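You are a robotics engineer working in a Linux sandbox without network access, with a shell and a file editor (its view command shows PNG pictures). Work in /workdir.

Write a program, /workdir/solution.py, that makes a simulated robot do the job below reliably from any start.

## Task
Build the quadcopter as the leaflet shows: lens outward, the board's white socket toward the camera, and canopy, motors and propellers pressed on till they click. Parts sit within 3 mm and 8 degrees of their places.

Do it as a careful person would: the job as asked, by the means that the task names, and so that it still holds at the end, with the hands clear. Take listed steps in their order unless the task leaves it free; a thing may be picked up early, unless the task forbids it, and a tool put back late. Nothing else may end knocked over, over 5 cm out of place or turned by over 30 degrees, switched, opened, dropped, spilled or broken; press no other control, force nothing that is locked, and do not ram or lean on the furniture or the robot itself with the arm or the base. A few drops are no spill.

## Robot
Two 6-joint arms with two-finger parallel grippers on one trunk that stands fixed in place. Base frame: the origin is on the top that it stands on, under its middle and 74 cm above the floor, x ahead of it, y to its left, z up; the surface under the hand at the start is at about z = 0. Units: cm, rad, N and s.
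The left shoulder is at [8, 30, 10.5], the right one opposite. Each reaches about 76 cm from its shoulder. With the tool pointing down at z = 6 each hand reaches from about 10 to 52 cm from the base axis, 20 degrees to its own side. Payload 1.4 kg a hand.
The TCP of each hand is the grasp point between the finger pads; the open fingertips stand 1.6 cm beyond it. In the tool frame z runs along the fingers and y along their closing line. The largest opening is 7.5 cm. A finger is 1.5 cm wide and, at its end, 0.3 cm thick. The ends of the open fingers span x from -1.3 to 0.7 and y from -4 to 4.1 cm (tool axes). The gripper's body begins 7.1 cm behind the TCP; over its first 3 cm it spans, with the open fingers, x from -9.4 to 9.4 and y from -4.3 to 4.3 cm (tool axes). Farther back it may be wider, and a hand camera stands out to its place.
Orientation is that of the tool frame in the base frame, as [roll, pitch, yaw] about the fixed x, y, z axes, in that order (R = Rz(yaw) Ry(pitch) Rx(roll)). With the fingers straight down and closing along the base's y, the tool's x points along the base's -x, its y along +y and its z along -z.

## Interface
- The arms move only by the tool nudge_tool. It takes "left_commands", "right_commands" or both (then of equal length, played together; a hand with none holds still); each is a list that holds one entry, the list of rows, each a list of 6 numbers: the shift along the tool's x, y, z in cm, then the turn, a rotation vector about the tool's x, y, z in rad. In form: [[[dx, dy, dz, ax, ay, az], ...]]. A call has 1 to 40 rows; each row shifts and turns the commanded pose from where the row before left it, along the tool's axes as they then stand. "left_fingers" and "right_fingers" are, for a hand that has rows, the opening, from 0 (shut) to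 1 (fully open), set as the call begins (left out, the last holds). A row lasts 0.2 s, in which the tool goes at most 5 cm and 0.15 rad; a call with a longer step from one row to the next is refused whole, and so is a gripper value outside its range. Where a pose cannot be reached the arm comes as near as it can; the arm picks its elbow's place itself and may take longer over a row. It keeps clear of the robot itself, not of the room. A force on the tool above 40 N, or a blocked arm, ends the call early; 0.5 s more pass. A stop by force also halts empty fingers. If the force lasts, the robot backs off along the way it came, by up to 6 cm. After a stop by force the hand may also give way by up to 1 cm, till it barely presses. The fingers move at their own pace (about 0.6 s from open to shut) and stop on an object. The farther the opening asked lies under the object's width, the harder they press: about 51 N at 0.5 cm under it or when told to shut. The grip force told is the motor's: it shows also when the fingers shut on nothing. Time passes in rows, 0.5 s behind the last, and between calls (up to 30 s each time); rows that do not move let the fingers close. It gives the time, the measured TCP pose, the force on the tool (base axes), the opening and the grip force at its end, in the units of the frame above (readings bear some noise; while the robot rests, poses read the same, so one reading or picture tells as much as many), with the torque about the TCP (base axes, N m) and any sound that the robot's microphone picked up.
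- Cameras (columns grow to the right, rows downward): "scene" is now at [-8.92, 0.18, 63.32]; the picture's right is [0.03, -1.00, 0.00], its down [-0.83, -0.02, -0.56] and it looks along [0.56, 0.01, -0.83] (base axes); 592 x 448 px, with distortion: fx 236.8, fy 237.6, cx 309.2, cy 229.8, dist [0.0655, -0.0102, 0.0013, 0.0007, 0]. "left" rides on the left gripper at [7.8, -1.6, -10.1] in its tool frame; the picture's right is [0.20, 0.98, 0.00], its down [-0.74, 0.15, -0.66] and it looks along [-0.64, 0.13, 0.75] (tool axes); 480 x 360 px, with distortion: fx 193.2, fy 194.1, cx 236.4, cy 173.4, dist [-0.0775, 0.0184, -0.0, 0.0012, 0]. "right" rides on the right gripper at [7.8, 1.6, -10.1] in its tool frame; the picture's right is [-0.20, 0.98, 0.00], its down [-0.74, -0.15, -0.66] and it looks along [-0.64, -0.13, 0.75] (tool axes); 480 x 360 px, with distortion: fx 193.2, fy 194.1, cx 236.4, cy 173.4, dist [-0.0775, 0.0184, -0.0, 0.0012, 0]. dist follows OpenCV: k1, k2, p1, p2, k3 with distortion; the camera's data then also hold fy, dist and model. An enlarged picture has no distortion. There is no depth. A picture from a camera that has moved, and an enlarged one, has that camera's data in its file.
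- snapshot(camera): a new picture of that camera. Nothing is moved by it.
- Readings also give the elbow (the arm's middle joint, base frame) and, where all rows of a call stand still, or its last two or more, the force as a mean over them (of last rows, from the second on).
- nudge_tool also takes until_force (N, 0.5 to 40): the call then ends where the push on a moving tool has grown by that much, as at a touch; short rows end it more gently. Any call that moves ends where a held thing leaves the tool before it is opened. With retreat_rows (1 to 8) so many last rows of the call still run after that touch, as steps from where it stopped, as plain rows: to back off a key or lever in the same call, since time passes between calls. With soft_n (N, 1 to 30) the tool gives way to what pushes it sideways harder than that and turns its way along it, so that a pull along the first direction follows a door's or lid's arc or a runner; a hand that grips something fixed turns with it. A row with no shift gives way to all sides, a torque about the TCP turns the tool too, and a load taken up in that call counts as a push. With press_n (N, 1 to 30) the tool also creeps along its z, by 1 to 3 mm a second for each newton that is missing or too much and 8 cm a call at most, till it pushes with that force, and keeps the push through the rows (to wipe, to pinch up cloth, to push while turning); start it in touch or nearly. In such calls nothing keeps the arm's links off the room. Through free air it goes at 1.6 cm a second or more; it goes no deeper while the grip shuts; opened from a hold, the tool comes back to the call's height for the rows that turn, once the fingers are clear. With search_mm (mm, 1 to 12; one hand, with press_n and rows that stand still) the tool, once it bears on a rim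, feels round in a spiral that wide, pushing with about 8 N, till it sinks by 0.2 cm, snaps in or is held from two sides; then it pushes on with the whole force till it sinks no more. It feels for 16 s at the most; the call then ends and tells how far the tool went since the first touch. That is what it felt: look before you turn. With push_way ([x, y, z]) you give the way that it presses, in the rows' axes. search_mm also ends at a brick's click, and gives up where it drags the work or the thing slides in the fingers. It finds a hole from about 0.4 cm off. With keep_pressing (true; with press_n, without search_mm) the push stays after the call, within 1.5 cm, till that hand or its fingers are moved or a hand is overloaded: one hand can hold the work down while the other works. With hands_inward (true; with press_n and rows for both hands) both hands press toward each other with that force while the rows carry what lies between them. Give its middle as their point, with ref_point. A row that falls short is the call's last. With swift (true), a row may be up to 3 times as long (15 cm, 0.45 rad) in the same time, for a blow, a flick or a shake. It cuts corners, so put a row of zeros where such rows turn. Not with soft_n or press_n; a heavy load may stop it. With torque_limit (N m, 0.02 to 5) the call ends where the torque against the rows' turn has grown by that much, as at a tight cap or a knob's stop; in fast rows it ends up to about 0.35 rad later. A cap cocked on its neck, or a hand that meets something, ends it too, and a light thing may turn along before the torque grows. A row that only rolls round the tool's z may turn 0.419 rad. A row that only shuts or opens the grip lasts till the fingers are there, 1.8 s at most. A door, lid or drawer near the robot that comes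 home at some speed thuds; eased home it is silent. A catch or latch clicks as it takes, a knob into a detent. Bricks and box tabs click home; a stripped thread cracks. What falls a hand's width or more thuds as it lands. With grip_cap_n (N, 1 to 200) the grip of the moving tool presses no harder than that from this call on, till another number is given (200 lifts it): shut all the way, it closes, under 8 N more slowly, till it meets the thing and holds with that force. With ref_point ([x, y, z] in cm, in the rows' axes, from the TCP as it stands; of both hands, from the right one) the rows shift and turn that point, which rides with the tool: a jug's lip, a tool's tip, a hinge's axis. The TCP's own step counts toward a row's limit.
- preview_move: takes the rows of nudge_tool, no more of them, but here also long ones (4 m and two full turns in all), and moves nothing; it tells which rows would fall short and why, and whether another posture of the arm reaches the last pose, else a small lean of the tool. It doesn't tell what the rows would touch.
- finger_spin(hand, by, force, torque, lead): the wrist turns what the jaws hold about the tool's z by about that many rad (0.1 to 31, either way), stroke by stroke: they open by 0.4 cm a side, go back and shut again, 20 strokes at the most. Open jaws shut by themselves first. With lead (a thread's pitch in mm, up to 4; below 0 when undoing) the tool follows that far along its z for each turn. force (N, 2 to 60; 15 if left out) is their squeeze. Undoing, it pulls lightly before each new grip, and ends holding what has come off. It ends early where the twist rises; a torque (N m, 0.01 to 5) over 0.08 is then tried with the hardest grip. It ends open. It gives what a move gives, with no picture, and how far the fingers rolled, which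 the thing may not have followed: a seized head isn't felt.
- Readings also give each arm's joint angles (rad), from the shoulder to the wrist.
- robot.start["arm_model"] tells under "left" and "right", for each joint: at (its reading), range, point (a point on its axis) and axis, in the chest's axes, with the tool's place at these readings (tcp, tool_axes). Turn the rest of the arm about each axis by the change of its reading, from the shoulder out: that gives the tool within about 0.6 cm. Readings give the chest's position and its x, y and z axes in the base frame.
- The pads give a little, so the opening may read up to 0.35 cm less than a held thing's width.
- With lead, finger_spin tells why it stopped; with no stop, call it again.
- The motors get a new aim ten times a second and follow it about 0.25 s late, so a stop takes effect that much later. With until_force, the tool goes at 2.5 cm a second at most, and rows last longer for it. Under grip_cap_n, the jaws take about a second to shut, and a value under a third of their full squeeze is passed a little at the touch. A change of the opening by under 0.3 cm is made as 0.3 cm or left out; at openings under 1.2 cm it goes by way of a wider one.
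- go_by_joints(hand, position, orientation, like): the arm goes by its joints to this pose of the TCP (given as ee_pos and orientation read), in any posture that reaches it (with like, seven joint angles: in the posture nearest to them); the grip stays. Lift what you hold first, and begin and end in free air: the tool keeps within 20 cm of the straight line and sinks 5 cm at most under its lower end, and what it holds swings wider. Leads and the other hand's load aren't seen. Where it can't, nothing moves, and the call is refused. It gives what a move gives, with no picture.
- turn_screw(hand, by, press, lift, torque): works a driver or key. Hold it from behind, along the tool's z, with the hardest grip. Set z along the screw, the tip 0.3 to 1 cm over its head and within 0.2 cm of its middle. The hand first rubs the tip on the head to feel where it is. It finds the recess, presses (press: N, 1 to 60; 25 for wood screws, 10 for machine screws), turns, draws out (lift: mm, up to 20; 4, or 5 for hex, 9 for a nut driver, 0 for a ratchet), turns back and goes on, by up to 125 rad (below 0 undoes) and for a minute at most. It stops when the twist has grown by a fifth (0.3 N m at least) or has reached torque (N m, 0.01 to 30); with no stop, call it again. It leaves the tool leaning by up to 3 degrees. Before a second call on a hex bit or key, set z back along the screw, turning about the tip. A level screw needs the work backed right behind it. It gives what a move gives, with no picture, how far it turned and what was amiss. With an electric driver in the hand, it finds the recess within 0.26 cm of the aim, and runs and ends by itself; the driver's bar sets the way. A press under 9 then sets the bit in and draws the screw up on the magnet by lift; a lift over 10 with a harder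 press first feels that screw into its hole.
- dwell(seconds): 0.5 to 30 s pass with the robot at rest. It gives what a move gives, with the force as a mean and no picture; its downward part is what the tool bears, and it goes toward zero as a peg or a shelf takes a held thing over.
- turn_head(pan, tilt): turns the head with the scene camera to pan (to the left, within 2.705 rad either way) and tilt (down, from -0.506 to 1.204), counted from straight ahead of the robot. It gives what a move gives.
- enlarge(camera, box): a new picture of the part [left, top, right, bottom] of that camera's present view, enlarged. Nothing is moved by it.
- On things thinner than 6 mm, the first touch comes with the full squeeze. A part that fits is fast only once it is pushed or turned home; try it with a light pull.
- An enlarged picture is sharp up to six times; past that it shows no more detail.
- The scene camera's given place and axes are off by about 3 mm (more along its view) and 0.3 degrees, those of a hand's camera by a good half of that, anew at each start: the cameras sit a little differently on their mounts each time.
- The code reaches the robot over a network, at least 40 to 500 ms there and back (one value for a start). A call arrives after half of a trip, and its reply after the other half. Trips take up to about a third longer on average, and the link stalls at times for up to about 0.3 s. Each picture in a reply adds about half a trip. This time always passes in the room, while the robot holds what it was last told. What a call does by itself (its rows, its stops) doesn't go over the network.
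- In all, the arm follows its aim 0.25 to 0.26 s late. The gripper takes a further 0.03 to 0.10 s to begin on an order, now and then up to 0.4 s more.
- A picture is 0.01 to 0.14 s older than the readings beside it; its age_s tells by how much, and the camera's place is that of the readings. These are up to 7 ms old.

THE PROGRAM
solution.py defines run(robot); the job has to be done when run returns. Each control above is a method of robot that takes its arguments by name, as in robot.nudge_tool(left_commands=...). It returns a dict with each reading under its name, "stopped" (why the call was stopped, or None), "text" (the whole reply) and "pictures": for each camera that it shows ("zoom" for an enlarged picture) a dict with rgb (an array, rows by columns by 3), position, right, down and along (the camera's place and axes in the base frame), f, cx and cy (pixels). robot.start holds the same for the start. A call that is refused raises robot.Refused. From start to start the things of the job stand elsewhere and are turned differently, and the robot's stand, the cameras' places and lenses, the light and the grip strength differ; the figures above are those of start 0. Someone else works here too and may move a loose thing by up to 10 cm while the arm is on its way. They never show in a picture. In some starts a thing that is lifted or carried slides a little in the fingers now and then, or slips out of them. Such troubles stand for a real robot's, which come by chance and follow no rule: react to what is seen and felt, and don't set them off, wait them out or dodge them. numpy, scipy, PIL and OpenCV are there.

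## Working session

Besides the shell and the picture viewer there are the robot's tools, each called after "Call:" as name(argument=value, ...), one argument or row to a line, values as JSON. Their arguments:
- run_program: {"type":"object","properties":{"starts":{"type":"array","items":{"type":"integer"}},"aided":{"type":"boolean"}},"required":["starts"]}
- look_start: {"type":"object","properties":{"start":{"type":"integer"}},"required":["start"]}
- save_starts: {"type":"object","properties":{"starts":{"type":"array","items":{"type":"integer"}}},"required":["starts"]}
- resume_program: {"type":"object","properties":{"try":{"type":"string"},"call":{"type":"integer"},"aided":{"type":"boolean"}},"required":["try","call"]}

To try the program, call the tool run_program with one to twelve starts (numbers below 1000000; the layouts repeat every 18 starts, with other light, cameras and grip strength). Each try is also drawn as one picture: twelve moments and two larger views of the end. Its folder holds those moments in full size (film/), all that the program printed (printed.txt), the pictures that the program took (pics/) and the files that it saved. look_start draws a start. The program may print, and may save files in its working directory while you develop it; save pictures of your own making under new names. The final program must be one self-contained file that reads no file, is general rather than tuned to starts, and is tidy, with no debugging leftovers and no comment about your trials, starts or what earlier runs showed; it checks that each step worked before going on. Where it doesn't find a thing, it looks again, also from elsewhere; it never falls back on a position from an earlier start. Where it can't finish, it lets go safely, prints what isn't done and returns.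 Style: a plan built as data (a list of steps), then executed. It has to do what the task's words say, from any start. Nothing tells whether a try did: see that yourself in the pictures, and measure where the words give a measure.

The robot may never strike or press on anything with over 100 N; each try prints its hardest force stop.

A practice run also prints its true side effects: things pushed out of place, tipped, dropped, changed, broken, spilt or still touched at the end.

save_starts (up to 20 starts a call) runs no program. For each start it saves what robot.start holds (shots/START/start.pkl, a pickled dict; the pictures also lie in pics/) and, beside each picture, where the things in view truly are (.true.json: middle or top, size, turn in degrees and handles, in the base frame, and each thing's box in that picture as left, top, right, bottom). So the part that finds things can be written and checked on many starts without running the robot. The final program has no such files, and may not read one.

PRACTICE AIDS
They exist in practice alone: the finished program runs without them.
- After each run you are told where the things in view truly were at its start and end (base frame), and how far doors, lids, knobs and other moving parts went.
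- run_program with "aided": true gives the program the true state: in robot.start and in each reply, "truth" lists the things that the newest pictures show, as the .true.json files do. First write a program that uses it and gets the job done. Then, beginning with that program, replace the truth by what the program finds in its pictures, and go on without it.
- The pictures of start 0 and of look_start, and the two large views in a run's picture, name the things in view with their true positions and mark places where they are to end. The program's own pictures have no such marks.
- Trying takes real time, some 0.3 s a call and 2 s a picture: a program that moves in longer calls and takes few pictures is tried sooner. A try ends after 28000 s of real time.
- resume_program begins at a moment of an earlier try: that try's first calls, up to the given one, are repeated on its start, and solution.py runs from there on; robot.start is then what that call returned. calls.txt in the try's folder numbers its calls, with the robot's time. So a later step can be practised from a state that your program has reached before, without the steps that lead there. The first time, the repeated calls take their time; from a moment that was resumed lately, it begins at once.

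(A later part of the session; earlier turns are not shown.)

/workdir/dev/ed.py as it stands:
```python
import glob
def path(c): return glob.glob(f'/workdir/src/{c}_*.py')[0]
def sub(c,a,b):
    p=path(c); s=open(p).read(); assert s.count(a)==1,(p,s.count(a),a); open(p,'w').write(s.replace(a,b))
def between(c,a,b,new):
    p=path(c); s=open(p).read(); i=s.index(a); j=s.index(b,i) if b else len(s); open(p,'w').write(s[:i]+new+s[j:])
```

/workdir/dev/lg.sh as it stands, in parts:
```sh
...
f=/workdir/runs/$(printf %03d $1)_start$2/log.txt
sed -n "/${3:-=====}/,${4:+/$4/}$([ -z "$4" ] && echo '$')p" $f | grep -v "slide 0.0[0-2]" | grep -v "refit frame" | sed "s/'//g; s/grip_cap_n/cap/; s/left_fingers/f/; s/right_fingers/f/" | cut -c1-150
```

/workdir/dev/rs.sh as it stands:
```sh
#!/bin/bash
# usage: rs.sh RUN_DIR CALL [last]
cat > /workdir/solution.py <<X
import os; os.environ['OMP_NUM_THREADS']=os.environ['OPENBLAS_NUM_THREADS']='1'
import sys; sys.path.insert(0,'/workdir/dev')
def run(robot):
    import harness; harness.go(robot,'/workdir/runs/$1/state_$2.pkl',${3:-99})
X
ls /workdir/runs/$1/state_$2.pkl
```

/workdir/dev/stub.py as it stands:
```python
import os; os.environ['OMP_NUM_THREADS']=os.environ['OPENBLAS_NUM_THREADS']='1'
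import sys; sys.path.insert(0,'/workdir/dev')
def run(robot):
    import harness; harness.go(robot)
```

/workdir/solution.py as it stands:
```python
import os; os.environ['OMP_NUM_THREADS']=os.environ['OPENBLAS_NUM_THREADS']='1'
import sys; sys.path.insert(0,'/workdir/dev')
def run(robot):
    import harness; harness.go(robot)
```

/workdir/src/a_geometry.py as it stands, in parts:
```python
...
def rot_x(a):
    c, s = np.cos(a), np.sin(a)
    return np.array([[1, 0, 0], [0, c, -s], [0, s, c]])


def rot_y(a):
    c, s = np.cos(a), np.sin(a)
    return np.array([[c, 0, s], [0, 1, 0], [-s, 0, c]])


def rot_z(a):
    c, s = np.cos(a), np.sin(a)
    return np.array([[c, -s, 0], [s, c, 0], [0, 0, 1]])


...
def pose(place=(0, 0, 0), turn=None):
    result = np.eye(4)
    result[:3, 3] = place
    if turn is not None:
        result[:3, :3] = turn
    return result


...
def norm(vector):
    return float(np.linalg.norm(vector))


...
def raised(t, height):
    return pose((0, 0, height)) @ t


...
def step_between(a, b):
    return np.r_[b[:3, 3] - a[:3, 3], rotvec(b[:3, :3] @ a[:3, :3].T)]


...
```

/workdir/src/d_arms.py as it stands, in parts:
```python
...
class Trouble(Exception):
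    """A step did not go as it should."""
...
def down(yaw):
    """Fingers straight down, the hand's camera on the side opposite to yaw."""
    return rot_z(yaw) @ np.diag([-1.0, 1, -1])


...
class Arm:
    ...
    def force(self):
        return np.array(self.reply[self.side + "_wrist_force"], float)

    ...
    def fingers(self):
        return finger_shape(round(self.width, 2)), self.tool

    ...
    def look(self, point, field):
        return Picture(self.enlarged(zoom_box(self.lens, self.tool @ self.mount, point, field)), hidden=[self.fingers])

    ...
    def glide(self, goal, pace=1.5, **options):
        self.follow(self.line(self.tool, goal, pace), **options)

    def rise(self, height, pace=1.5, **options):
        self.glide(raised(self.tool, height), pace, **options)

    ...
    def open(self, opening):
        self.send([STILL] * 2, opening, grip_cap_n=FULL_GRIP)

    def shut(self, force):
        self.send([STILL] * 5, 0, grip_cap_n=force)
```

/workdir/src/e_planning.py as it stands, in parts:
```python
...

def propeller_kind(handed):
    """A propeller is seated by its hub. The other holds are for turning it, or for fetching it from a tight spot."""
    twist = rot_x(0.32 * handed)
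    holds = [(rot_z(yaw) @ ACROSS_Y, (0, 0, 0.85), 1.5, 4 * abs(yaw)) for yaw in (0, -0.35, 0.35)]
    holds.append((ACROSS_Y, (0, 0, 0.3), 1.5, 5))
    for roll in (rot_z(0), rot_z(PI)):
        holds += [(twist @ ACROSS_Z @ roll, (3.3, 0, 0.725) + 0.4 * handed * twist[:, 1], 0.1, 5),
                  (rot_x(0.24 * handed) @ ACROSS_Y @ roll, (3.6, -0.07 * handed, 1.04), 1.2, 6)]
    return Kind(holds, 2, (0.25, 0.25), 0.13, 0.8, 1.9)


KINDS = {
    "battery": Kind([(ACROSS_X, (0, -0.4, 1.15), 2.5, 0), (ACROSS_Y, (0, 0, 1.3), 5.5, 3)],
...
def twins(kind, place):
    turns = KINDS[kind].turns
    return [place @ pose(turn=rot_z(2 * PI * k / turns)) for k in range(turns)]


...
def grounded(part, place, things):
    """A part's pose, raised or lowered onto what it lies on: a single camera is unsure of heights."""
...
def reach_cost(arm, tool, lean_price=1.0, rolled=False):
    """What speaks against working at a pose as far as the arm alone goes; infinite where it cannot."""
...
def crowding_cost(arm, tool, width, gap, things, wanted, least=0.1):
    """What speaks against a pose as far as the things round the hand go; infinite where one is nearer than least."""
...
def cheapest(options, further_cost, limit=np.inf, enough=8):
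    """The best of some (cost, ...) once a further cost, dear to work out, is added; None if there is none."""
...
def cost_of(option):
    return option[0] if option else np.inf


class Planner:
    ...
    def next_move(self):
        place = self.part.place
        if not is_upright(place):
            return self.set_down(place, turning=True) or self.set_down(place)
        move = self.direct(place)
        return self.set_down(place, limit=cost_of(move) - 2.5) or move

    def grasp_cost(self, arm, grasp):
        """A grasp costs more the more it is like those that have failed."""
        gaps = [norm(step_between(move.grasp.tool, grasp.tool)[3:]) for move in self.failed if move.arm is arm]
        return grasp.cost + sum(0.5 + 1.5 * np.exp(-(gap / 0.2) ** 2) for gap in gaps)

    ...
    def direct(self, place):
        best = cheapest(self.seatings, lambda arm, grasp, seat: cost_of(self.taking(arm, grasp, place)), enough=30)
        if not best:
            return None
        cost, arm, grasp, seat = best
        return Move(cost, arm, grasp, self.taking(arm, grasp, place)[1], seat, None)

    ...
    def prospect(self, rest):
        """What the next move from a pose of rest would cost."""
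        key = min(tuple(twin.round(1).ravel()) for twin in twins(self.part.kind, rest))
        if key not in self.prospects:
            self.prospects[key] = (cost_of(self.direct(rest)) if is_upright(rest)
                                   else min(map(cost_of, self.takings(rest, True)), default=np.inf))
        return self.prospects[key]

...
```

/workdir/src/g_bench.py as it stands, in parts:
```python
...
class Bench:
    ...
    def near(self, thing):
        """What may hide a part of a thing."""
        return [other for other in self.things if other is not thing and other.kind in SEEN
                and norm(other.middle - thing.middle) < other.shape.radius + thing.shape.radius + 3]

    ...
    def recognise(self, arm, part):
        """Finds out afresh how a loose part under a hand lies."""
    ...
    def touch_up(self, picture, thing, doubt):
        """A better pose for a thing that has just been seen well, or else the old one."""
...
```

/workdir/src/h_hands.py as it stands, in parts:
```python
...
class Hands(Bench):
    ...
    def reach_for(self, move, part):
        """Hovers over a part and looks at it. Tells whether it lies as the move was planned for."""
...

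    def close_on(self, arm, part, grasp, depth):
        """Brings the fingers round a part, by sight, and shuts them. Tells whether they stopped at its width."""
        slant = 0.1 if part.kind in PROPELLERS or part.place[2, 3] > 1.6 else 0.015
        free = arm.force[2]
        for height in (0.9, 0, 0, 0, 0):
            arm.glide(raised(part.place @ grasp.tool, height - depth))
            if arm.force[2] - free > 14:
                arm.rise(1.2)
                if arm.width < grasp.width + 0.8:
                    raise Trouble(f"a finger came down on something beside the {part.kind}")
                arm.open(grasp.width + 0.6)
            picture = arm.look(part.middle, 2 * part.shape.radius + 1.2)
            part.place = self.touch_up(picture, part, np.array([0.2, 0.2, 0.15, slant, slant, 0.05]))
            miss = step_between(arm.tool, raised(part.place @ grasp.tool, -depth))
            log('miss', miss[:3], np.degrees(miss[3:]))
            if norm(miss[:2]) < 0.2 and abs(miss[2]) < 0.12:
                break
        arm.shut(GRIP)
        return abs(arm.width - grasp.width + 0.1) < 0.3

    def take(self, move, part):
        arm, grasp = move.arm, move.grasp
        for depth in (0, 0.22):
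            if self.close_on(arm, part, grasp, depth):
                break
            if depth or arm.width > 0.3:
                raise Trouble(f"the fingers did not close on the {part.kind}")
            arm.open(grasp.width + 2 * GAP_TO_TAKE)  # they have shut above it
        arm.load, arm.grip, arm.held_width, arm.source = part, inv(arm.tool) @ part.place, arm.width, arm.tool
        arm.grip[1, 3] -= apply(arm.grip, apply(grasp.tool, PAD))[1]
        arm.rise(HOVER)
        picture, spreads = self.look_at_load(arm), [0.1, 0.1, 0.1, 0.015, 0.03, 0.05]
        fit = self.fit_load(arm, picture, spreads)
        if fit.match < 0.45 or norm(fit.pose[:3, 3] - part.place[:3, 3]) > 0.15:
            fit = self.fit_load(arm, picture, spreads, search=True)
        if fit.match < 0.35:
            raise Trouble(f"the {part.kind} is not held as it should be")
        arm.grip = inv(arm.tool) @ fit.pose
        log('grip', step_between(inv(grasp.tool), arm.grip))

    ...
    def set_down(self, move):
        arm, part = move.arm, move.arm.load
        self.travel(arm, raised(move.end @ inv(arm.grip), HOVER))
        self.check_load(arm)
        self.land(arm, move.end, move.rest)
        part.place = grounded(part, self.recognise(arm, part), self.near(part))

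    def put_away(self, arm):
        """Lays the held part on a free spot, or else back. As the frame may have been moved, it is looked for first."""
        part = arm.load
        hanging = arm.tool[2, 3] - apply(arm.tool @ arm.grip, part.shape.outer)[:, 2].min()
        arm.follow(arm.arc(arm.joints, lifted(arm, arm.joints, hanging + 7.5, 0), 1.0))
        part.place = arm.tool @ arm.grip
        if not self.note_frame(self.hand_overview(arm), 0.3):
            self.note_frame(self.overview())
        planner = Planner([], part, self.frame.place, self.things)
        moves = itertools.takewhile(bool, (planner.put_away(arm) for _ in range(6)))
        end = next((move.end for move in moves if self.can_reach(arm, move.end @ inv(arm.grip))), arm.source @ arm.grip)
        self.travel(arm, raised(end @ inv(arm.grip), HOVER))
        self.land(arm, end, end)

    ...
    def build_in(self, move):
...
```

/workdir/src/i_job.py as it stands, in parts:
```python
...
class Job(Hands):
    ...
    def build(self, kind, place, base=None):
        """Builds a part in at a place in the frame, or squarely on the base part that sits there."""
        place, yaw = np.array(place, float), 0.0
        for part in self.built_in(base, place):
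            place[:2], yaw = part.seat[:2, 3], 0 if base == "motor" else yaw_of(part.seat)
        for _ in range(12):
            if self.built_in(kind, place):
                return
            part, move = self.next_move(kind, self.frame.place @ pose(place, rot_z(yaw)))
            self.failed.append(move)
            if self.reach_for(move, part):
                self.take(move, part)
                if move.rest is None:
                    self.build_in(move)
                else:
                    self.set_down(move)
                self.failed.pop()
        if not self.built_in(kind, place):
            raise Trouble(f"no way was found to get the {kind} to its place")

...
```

```bash
cd /workdir && python3 - <<'E'
import sys; sys.path.insert(0,'dev')
from ed import *
between('e','def propeller_kind(handed):','KINDS = {','''def propeller_kind(handed):
    """A propeller is seated by its hub. The dear holds, low on the hub or on a blade, are for turning it upright."""
    twist = rot_x(0.32 * handed)
    holds = [(rot_z(yaw) @ ACROSS_Y, (0, 0, 0.85), 1.5, 4 * abs(yaw)) for yaw in (0, -0.35, 0.35)]
    holds.append((ACROSS_Y, (0, 0, 0.3), 1.5, 5))
    holds += [(twist @ ACROSS_Z @ rot_z(roll), (3.3, 0, 0.725) + 0.4 * handed * twist[:, 1], 0.1, 5) for roll in (0, PI)]
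    return Kind(holds, 2, (0.25, 0.25), 0.13, 0.8, 1.9)


''')
sub('e','''        move = self.direct(place)
        return self.set_down(place, limit=cost_of(move) - 2.5) or move
''','''        move = self.direct(place)
        move = self.set_down(place, limit=cost_of(move) - 2.5) or move
        return self.is_propeller and self.sweep(place, cost_of(move)) or move
''')
sub('e','''    def put_away(self, arm):''','''    def sweep(self, place, limit):
        """The best move that turns a propeller where it lies, the shut fingers beside a blade, if it costs under limit."""
        def crowding(arm, grasp, start, end):
            return self.prospect(end) + max(crowding_cost(arm, place @ grasp.tool, 0, GAP_TO_TAKE, self.things, 0.5)
                                            for place in (start, end))

        options = []
        for arm, start, sense, yaw, lean in itertools.product(self.arms, twins(self.part.kind, place), (-1, 1),
                                                              np.arange(12) * PI / 6, (0, -0.3, 0.3)):
            grasp = Grasp(pose((3.3, -1.6 * sense, 0.8), down(yaw) @ rot_y(lean)) @ pose(-PAD), 0, 3)
            end = start @ pose(turn=rot_z(1.15 * sense))
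            options.append((self.grasp_cost(arm, grasp) + max(reach_cost(arm, p @ grasp.tool) for p in (start, end)),
                            arm, grasp, start, end))
        best = cheapest(options, crowding, limit) if limit > 10 else None
        return best and Move(*best, best[-1])

    def put_away(self, arm):''')
s=open('src/h_hands.py').read()
a=s.index("    def close_on(self"); b=s.index("        arm.load, arm.grip, arm.held_width, arm.source")
new='''    def sweep(self, move, part):
        """Turns a propeller where it lies, by pushing a blade round with the shut fingers."""
        arm = move.arm
        arm.open(0)
        arm.glide(part.place @ move.grasp.tool)
        part.place = part.place @ inv(move.start) @ move.end
        arm.glide(part.place @ move.grasp.tool, 0.5)
        arm.rise(HOVER)
        part.place = grounded(part, self.recognise(arm, part), self.near(part))

    def close_on(self, arm, part, grasp):
        """Brings the fingers round a part, by sight, and shuts them."""
        slant = 0.1 if part.kind in PROPELLERS or part.place[2, 3] > 1.6 else 0.015
        free = arm.force[2]
        for height in (0.9, 0, 0, 0, 0):
            arm.glide(raised(part.place @ grasp.tool, height))
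            if arm.force[2] - free > 14:
                arm.rise(1.2)
                if arm.width < grasp.width + 0.8:
                    raise Trouble(f"a finger came down on something beside the {part.kind}")
                arm.open(grasp.width + 0.6)
            picture = arm.look(part.middle, 2 * part.shape.radius + 1.2)
            part.place = self.touch_up(picture, part, np.array([0.2, 0.2, 0.15, slant, slant, 0.05]))
            miss = step_between(arm.tool, part.place @ grasp.tool)
            log('miss', miss[:3], np.degrees(miss[3:]))
            if norm(miss[:2]) < 0.2 and abs(miss[2]) < 0.12:
                break
        arm.shut(GRIP)
        if abs(arm.width - grasp.width + 0.1) > 0.3:
            raise Trouble(f"the fingers did not close on the {part.kind}")

    def take(self, move, part):
        arm, grasp = move.arm, move.grasp
        self.close_on(arm, part, grasp)
'''
open('src/h_hands.py','w').write(s[:a]+new+s[b:])
sub('i','''            if self.reach_for(move, part):
                self.take(move, part)
                if move.rest is None:
                    self.build_in(move)
                else:
                    self.set_down(move)
                self.failed.pop()
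''','''            if not self.reach_for(move, part):
                continue
            if not move.grasp.width:
                self.sweep(move, part)
                continue
            self.take(move, part)
            if move.rest is None:
                self.build_in(move)
            else:
                self.set_down(move)
            self.failed.pop()
''')
E
dev/rs.sh 026_start63 587; (python3 dev/plan_test.py 2>&1 | cut -c1-330 | sed 's/; / /g')
```

```text
/workdir/runs/026_start63/state_587.pkl
0 (31,11) 20s bat L0/0[5] boa L0/0[3] can L6/6[2] cam L18/18[3] mot L~24/43[12] L0/0[1] mot R~36/37[8] L0/0[1] mot L~0/0[8] L~42/37[7] L6/6[2] mot L~0/0[8] L~42/37[6] L0/0[1] ora L6/6[4] blu L0/0[3] ora L15/6[7] blu R~1/0[9] L0/0[4]
1 (22,7) 12s bat L6/6[2] boa L0/0[3] can L18/18[3] cam L0/0[1] mot L~42/37[6] L0/0[1] mot L~24/43[8] L0/0[1] mot L~36/37[7] L0/0[1] mot L~0/0[8] L~42/37[5] L0/0[1] ora L7/6[4] blu L1/0[5] ora R6/6[4] blu L24/24[7]
2 (17,-3) 17s bat L6/6[2] boa L0/0[3] can R0/0[2] cam L0/0[1] mot R~0/0[8] L~42/37[7] R0/0[1] mot R~30/43[8] L0/0[1] mot L~36/37[7] L6/6[1] mot L~30/43[8] L0/0[1] ora R6/6[4] blu R0/0[4] ora R6/6[4] blu R9/6[4]
3 (21,16) 16s bat L6/6[2] boa L0/0[3] can L0/0[1] cam L~0/0[3] L0/0[1] mot L~0/0[8] L~42/37[7] L0/0[1] mot L~24/43[7] L0/0[1] mot L~24/43[7] L0/0[1] mot L~42/37[7] L0/0[1] ora L6/6[4] blu L18/18[6] ora L0/0[3] blu R6/6[6]
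4 (18,-9) 7s bat L6/6[3] boa L0/0[3] can R0/0[1] cam R0/0[1] mot R~36/37[7] R0/0[1] mot R~42/37[7] L0/0[1] mot R~24/43[12] L6/6[1] mot L~42/37[8] R6/6[1] ora R6/6[4] blu R1/0[3] ora R~17/58[14] R0/0[3] blu R6/6[6]
5 (28,1) 14s bat L6/6[2] boa L0/0[4] can L18/18[3] cam L6/6[2] mot R~6/6[9] R~42/37[6] R0/0[1] mot L~42/37[6] L0/0[1] mot L~24/43[8] L0/0[1] mot L~42/37[8] L0/0[1] ora R7/6[4] blu L6/6[4] ora R4/6[4] blu R6/6[3]
6 (27,-3) 13s bat L6/6[2] boa L6/6[3] can R0/0[1] cam L12/12[2] mot L~30/37[10] L0/0[1] mot L~24/43[7] L0/0[1] mot L~24/43[9] R0/0[2] mot L~30/30[11] R~42/37[7] L0/0[1] ora L6/6[4] blu R6/6[4] ora R6/6[5] blu R13/12[7]
7 (15,-0) 12s bat L6/6[2] boa L0/0[3] can R0/0[3] cam L18/18[3] mot R~18/18[10] L~42/37[6] L6/6[1] mot R~42/37[7] R6/6[1] mot L~42/37[7] L0/0[2] mot L~30/43[8] L0/0[1] ora L5/6[4] blu R8/6[3] ora R5/6[4] blu R1/0[4]
8 (40,-3) 12s bat L12/12[4] boa L18/18[5] can R12/12[3] cam L6/6[2] mot L~36/37[7] L0/0[1] mot L~24/43[11] R0/0[1] mot L~36/37[12] R30/30[5] mot L~0/0[7] L~42/37[7] L12/12[2] ora L5/6[4] blu R1/0[4] ora R18/18[7] blu R~0/0[11] L12/12[6]
9 (18,2) 6s bat L6/6[2] boa L0/0[3] can R0/0[2] cam L18/18[5] mot R~30/37[10] R0/0[1] mot R~30/37[9] R6/6[1] mot R~36/37[7] R0/0[1] mot L~24/43[11] L0/0[1] ora R1/0[10] blu R7/6[9] ora R6/6[4] blu R6/6[4]
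10 (15,-3) 16s bat L6/6[2] boa L0/0[3] can R0/0[1] cam R12/12[2] mot L~30/43[8] R0/0[1] mot R~24/43[11] R0/0[1] mot R~6/6[9] L~42/37[6] L0/0[1] mot R~36/37[8] R0/0[2] ora R1/0[3] blu R2/0[3] ora R11/12[6] blu R5/6[5]
11 (17,3) 6s bat L6/6[2] boa L0/0[3] can R0/0[1] cam R12/12[3] mot R~24/43[15] L0/0[1] mot L~30/37[9] L0/0[1] mot L~30/43[7] L0/0[1] mot L~30/43[7] L0/0[1] ora R6/6[4] blu R6/6[4] ora L6/6[4] blu R6/6[4]
12 (25,-3) 6s bat L6/6[2] boa L6/6[3] can R12/12[2] cam L6/6[1] mot R~30/37[9] R0/0[2] mot L~42/37[7] L0/0[1] mot L~24/43[8] L0/0[1] mot L~42/37[7] L0/0[1] ora R6/6[4] blu L12/12[5] ora R2/0[3] blu R6/6[3]
13 (33,15) 26s bat L6/6[2] boa L0/0[3] can L24/24[4] cam L24/24[4] mot L~24/43[17] L0/0[1] mot L~0/0[7] L~42/37[5] L0/0[1] mot L~18/18[10] R~42/37[9] L0/0[1] mot L~42/37[7] L0/0[1] ora L1/0[3] blu L7/0[4] ora L12/12[6] blu R~12/12[11] L0/0[3]
14 (36,-7) 6s bat R6/6[2] boa L18/18[5] can R0/0[2] cam R12/12[6] mot R~42/37[7] L6/6[1] mot R~36/37[7] R6/6[1] mot R~42/37[8] R0/0[2] mot L~42/37[7] R12/12[2] ora R3/0[4] blu R4/6[9] ora R5/6[4] blu R11/12[5]
15 (39,8) 13s bat L6/6[2] boa L6/6[4] can R24/24[4] cam R30/30[7] mot L~42/37[8] L12/12[2] mot L~6/6[9] L~42/37[6] L6/6[1] mot R~36/37[8] L0/0[1] mot L~30/43[10] L0/0[1] ora R17/18[6] blu L5/0[4] ora R~13/12[9] L0/0[3] blu L1/0[3]
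16 (18,5) 27s bat L6/6[3] boa L0/0[3] can R0/0[2] cam L12/12[2] mot L~0/0[7] L~30/43[6] L0/0[1] mot L~30/43[6] L0/0[1] mot R~0/0[8] R~42/37[6] R6/6[1] mot L~30/37[8] L0/0[1] ora R11/12[6] blu R1/0[4] ora R1/0[4] blu R1/0[4]
17 (31,9) 17s bat L6/6[2] boa L0/0[3] can R12/12[3] cam L~0/0[4] L12/12[2] mot L~0/0[7] L~42/37[5] L0/0[1] mot R~42/37[6] L0/0[1] mot L~24/43[12] L6/6[2] mot L~42/37[6] L0/0[1] ora L24/6[4] blu L0/0[3] ora R1/0[6] blu R~1/0[9] L0/0[4]
```

Call:
resume_program(
  try="026_start63",
  call=587,
)

```text
start 63: the program ran to its end; ended at 1154 s after 259 calls; force stops 0; side effects: none; picture: runs/038_start63/film.png
truly, at the start (base frame, cm): quadcopter frame middle [17.1, 1.7, 2.0], turned -93.0 degrees; flight battery middle [30.1, 33.4, 0.8], turned 117.0 degrees; flight board middle [35.1, 16.6, 1.9], turned -60.0 degrees; flight camera middle [40.3, 24.8, 1.2], turned 50.0 degrees; quadcopter motor middle [30.1, 2.3, 0.9], turned -177.0 degrees; quadcopter motor middle [17.5, 12.8, 0.9], turned -59.0 degrees; quadcopter motor middle [30.3, -4.0, 0.9], turned -124.0 degrees; quadcopter motor middle [5.8, 10.4, 0.9], turned -67.0 degrees; orange propeller middle [38.3, -28.0, 0.6], turned 141.0 degrees; blue propeller middle [-0.5, -19.6, 0.6], turned -135.0 degrees; orange propeller middle [12.7, -21.7, 0.6], turned 91.0 degrees; blue propeller middle [24.4, -27.1, 1.5], turned 161.0 degrees; white canopy middle [35.4, -12.8, 1.3], turned -88.0 degrees; board rest middle [35.1, 16.6, 0.7], turned -60.0 degrees; propeller board middle [25.3, -25.6, 0.8], turned -88.0 degrees; quadcopter leaflet middle [50.9, 0.0, 13.3], turned -90.0 degrees
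truly, at the end (base frame, cm): quadcopter frame middle [17.0, 1.8, 2.0], turned -94.0 degrees; flight battery middle [17.0, 1.8, 2.4], turned 86.0 degrees; flight camera middle [11.8, 2.1, 2.8], turned -94.0 degrees; quadcopter motor middle [22.8, -4.8, 3.1], turned -3.0 degrees; quadcopter motor middle [10.4, -4.0, 3.1], turned 80.0 degrees; quadcopter motor middle [23.6, 7.6, 3.1], turned 165.0 degrees; quadcopter motor middle [11.2, 8.4, 3.1], turned 168.0 degrees; orange propeller middle [11.2, 8.4, 4.4], turned -94.0 degrees; blue propeller middle [10.4, -4.0, 4.4], turned -94.0 degrees; orange propeller middle [22.8, -4.8, 4.4], turned -94.0 degrees; blue propeller middle [23.6, 7.6, 4.4], turned -93.0 degrees; white canopy middle [17.0, 1.8, 4.5], turned -3.0 degrees; propeller board middle [25.3, -25.6, 0.8], turned -88.0 degrees; board rest middle [35.1, 16.6, 0.7], turned -60.0 degrees
rear left propeller: the right arm fell short
rear right propeller: the right arm was stopped: stopped in row 12 (right hand): the held thing left the tool; the commanded pose is now the measured one
rear right propeller: the blue is not where it was
calls 846 clock 1148.3 wall 309 cpu 32
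```

```bash
cd /workdir && grep -v "^guess\|^room\|^slide\|^preview" runs/038_start63/log.txt | cut -c1-150 | sed "s/'//g; s/grip_cap_n/cap/; s/right_fingers/f/" | sed -n 1,32p; grep "MOVE\|Trouble\|=====\|recognise\|survey" runs/038_start63/log.txt | cut -c1-130 | tail -32
```

```text
===== rear left propeller step 14 call 587 wall 0
MOVE right False 4.97 6.64 11.77 1.50
MOVE right False 7.03 5.37 16.52 1.50
MOVE right True 1.04 1.04 16.65 0
598 t824 R2 {cap: 200, f: 0.21} -> [9.86 -4.31 10.18] F-0 -0 0 w1.54 g0  
600 t828 R11  -> [10.55 -18.42 6.57] F-0 0 0 w1.54 g0  
  #1 recognise orange m0.93 n0 [-0.02 -0.01 0.09] [0.56 1.59 0.12]
602 t830 R2 {cap: 200, f: 0.0} -> [10.55 -18.50 6.54] F-1 -1 0 w0.00 g39  
603 t832 R3  -> [10.69 -18.23 2.44] F0 1 0 w0.00 g39  
604 t835 R12  -> [15.23 -18.65 2.33] F-2 -0 -0 w0.00 g39  
605 t836 R3  -> [15.12 -18.70 6.27] F-0 -0 -1 w0.00 g40  
  #2 recognise orange m0.88 n0 [0.24 -0.90 -0.07] [0.35 0.54 16.86]
MOVE right False 4.45 6.37 13.12 1.50
MOVE right True 1.57 1.57 15.45 0
613 t843 R2 {cap: 200, f: 0.21} -> [15.17 -18.68 6.29] F0 0 0 w1.60 g0  
615 t845 R7  -> [13.86 -19.15 6.40] F-1 -0 -1 w1.60 g0  
  #3 recognise orange m0.95 n0 [0.01 0.00 0.05] [0.20 -0.55 0.34]
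617 t848 R2 {cap: 200, f: 0.0} -> [13.88 -19.10 6.37] F-0 -1 -0 w0.00 g39  
618 t849 R3  -> [14.32 -18.85 2.47] F0 0 0 w0.00 g39  
619 t853 R12  -> [17.04 -22.27 2.28] F1 0 -0 w0.00 g39  
620 t854 R3  -> [16.68 -22.38 6.17] F-0 0 -1 w0.00 g39  
  #4 recognise orange m0.87 n0 [0.88 -1.75 -0.01] [0.60 0.46 33.61]
MOVE right False 1.32 0.68 12.15 1.50
624 t858 R2 {cap: 200, f: 0.41} -> [16.74 -22.34 6.21] F-0 0 -1 w3.11 g0  
626 t862 R10  -> [13.78 -24.18 6.52] F0 0 -0 w3.11 g0  
  #5 recognise orange m0.94 n0 [-0.01 -0.04 0.03] [-0.30 -0.47 0.39]
628 t864 R3  -> [13.74 -24.21 6.29] F1 -0 1 w3.11 g0  {right hand out of reach, approached as far as the arm can: "row 1 (row 1: the arm would meet 
Trouble the right arm fell short 
629 t865 R2 {cap: 200, f: 0.52} -> [13.73 -24.11 6.23] F1 -1 0 w3.89 g0  
630 t867 R3  -> [13.63 -24.12 10.15] F-0 -1 -1 w3.89 g0  
632 t870 R8  -> [25.49 -29.91 32.84] F-2 1 0 w3.89 g0  
  #6 survey res(35.2,16.6,0.6) fra(17.1,1.7,2.0) pla(25.3,-25.9,0.7) ora(13.9,-24.4,0.6) blu(24.5,-27.3,1.4)
  #4 recognise orange m0.87 n0 [0.88 -1.75 -0.01] [0.60 0.46 33.61]
MOVE right False 1.32 0.68 12.15 1.50
  #5 recognise orange m0.94 n0 [-0.01 -0.04 0.03] [-0.30 -0.47 0.39]
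Trouble the right arm fell short 
  #6 survey res(35.2,16.6,0.6) fra(17.1,1.7,2.0) pla(25.3,-25.9,0.7) ora(13.9,-24.4,0.6) blu(24.5,-27.3,1.4)
MOVE right False 6.50 6.00 12.56 1.50
MOVE right True 23.45 24.00 13.58 1.50
  #7 recognise orange m0.95 n0 [-0.22 -0.37 0.10] [-0.67 1.56 0.09]
  #13 recognise orange m0.85 n0 [0.80 0.54 0.34] [59.73 -66.22 -3.18]
MOVE left True 19.40 58.14 14.92 0.10
  #14 recognise orange m0.90 n0 [0.38 1.06 -0.19] [-0.88 -3.42 -0.41]
  #20 recognise orange m0.86 n0 [0.15 0.04 -0.23] [0.19 0.48 179.25]
MOVE left False 0.33 0.00 3.20 1.50
  #21 recognise orange m0.80 n0 [0.32 -0.34 0.03] [0.12 0.05 179.26]
===== rear right propeller step 15 call 723 wall 158
MOVE right False 6.35 5.85 4.02 1.50
  #37 recognise blue m0.91 n0 [0.01 -0.18 -0.32] [0.79 -1.22 -179.99]
Trouble the right arm was stopped: stopped in row 12 (right hand): the held thing left the tool; the commanded pose is now the mea
  #41 survey res(35.2,16.6,0.6) fra(17.1,1.7,2.0) pla(25.3,-25.9,0.7) blu(29.1,-8.3,0.6L)
MOVE right True 41.11 56.07 24.69 1.50
  #42 recognise blue m1.19 n0 [0.05 -0.09 -0.35] [-0.96 -0.98 -179.22]
  #47 recognise blue m0.00 n0 [0.00 0.00 0.00] [0.00 0.00 0.00]
  #48 recognise blue m0.00 n0 [0.00 0.00 0.00] [0.00 0.00 0.00]
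Trouble the blue is not where it was 
  #49 survey res(35.2,16.6,0.6) fra(17.1,1.7,2.0) pla(25.3,-25.9,0.7) blu(42.4,-24.7,0.6)
MOVE right True 41.90 42.00 15.83 1.50
  #50 recognise blue m0.95 n0 [-0.03 -0.09 -0.44] [0.57 0.13 179.78]
  #57 recognise blue m0.93 n0 [-0.03 -0.04 -0.34] [0.61 1.06 0.80]
MOVE left False 5.65 6.00 3.94 1.50
  #58 recognise blue m0.99 n0 [0.28 0.63 -0.27] [-1.11 1.18 -179.88]
===== check the whole, hands clear step 16 call 837 wall 299
  #73 survey res(35.2,16.6,0.6) fra(17.1,1.7,2.0) pla(25.3,-25.9,0.7)
```

```bash
cd /workdir && cp dev/stub.py solution.py
```

```text
(no output)
```

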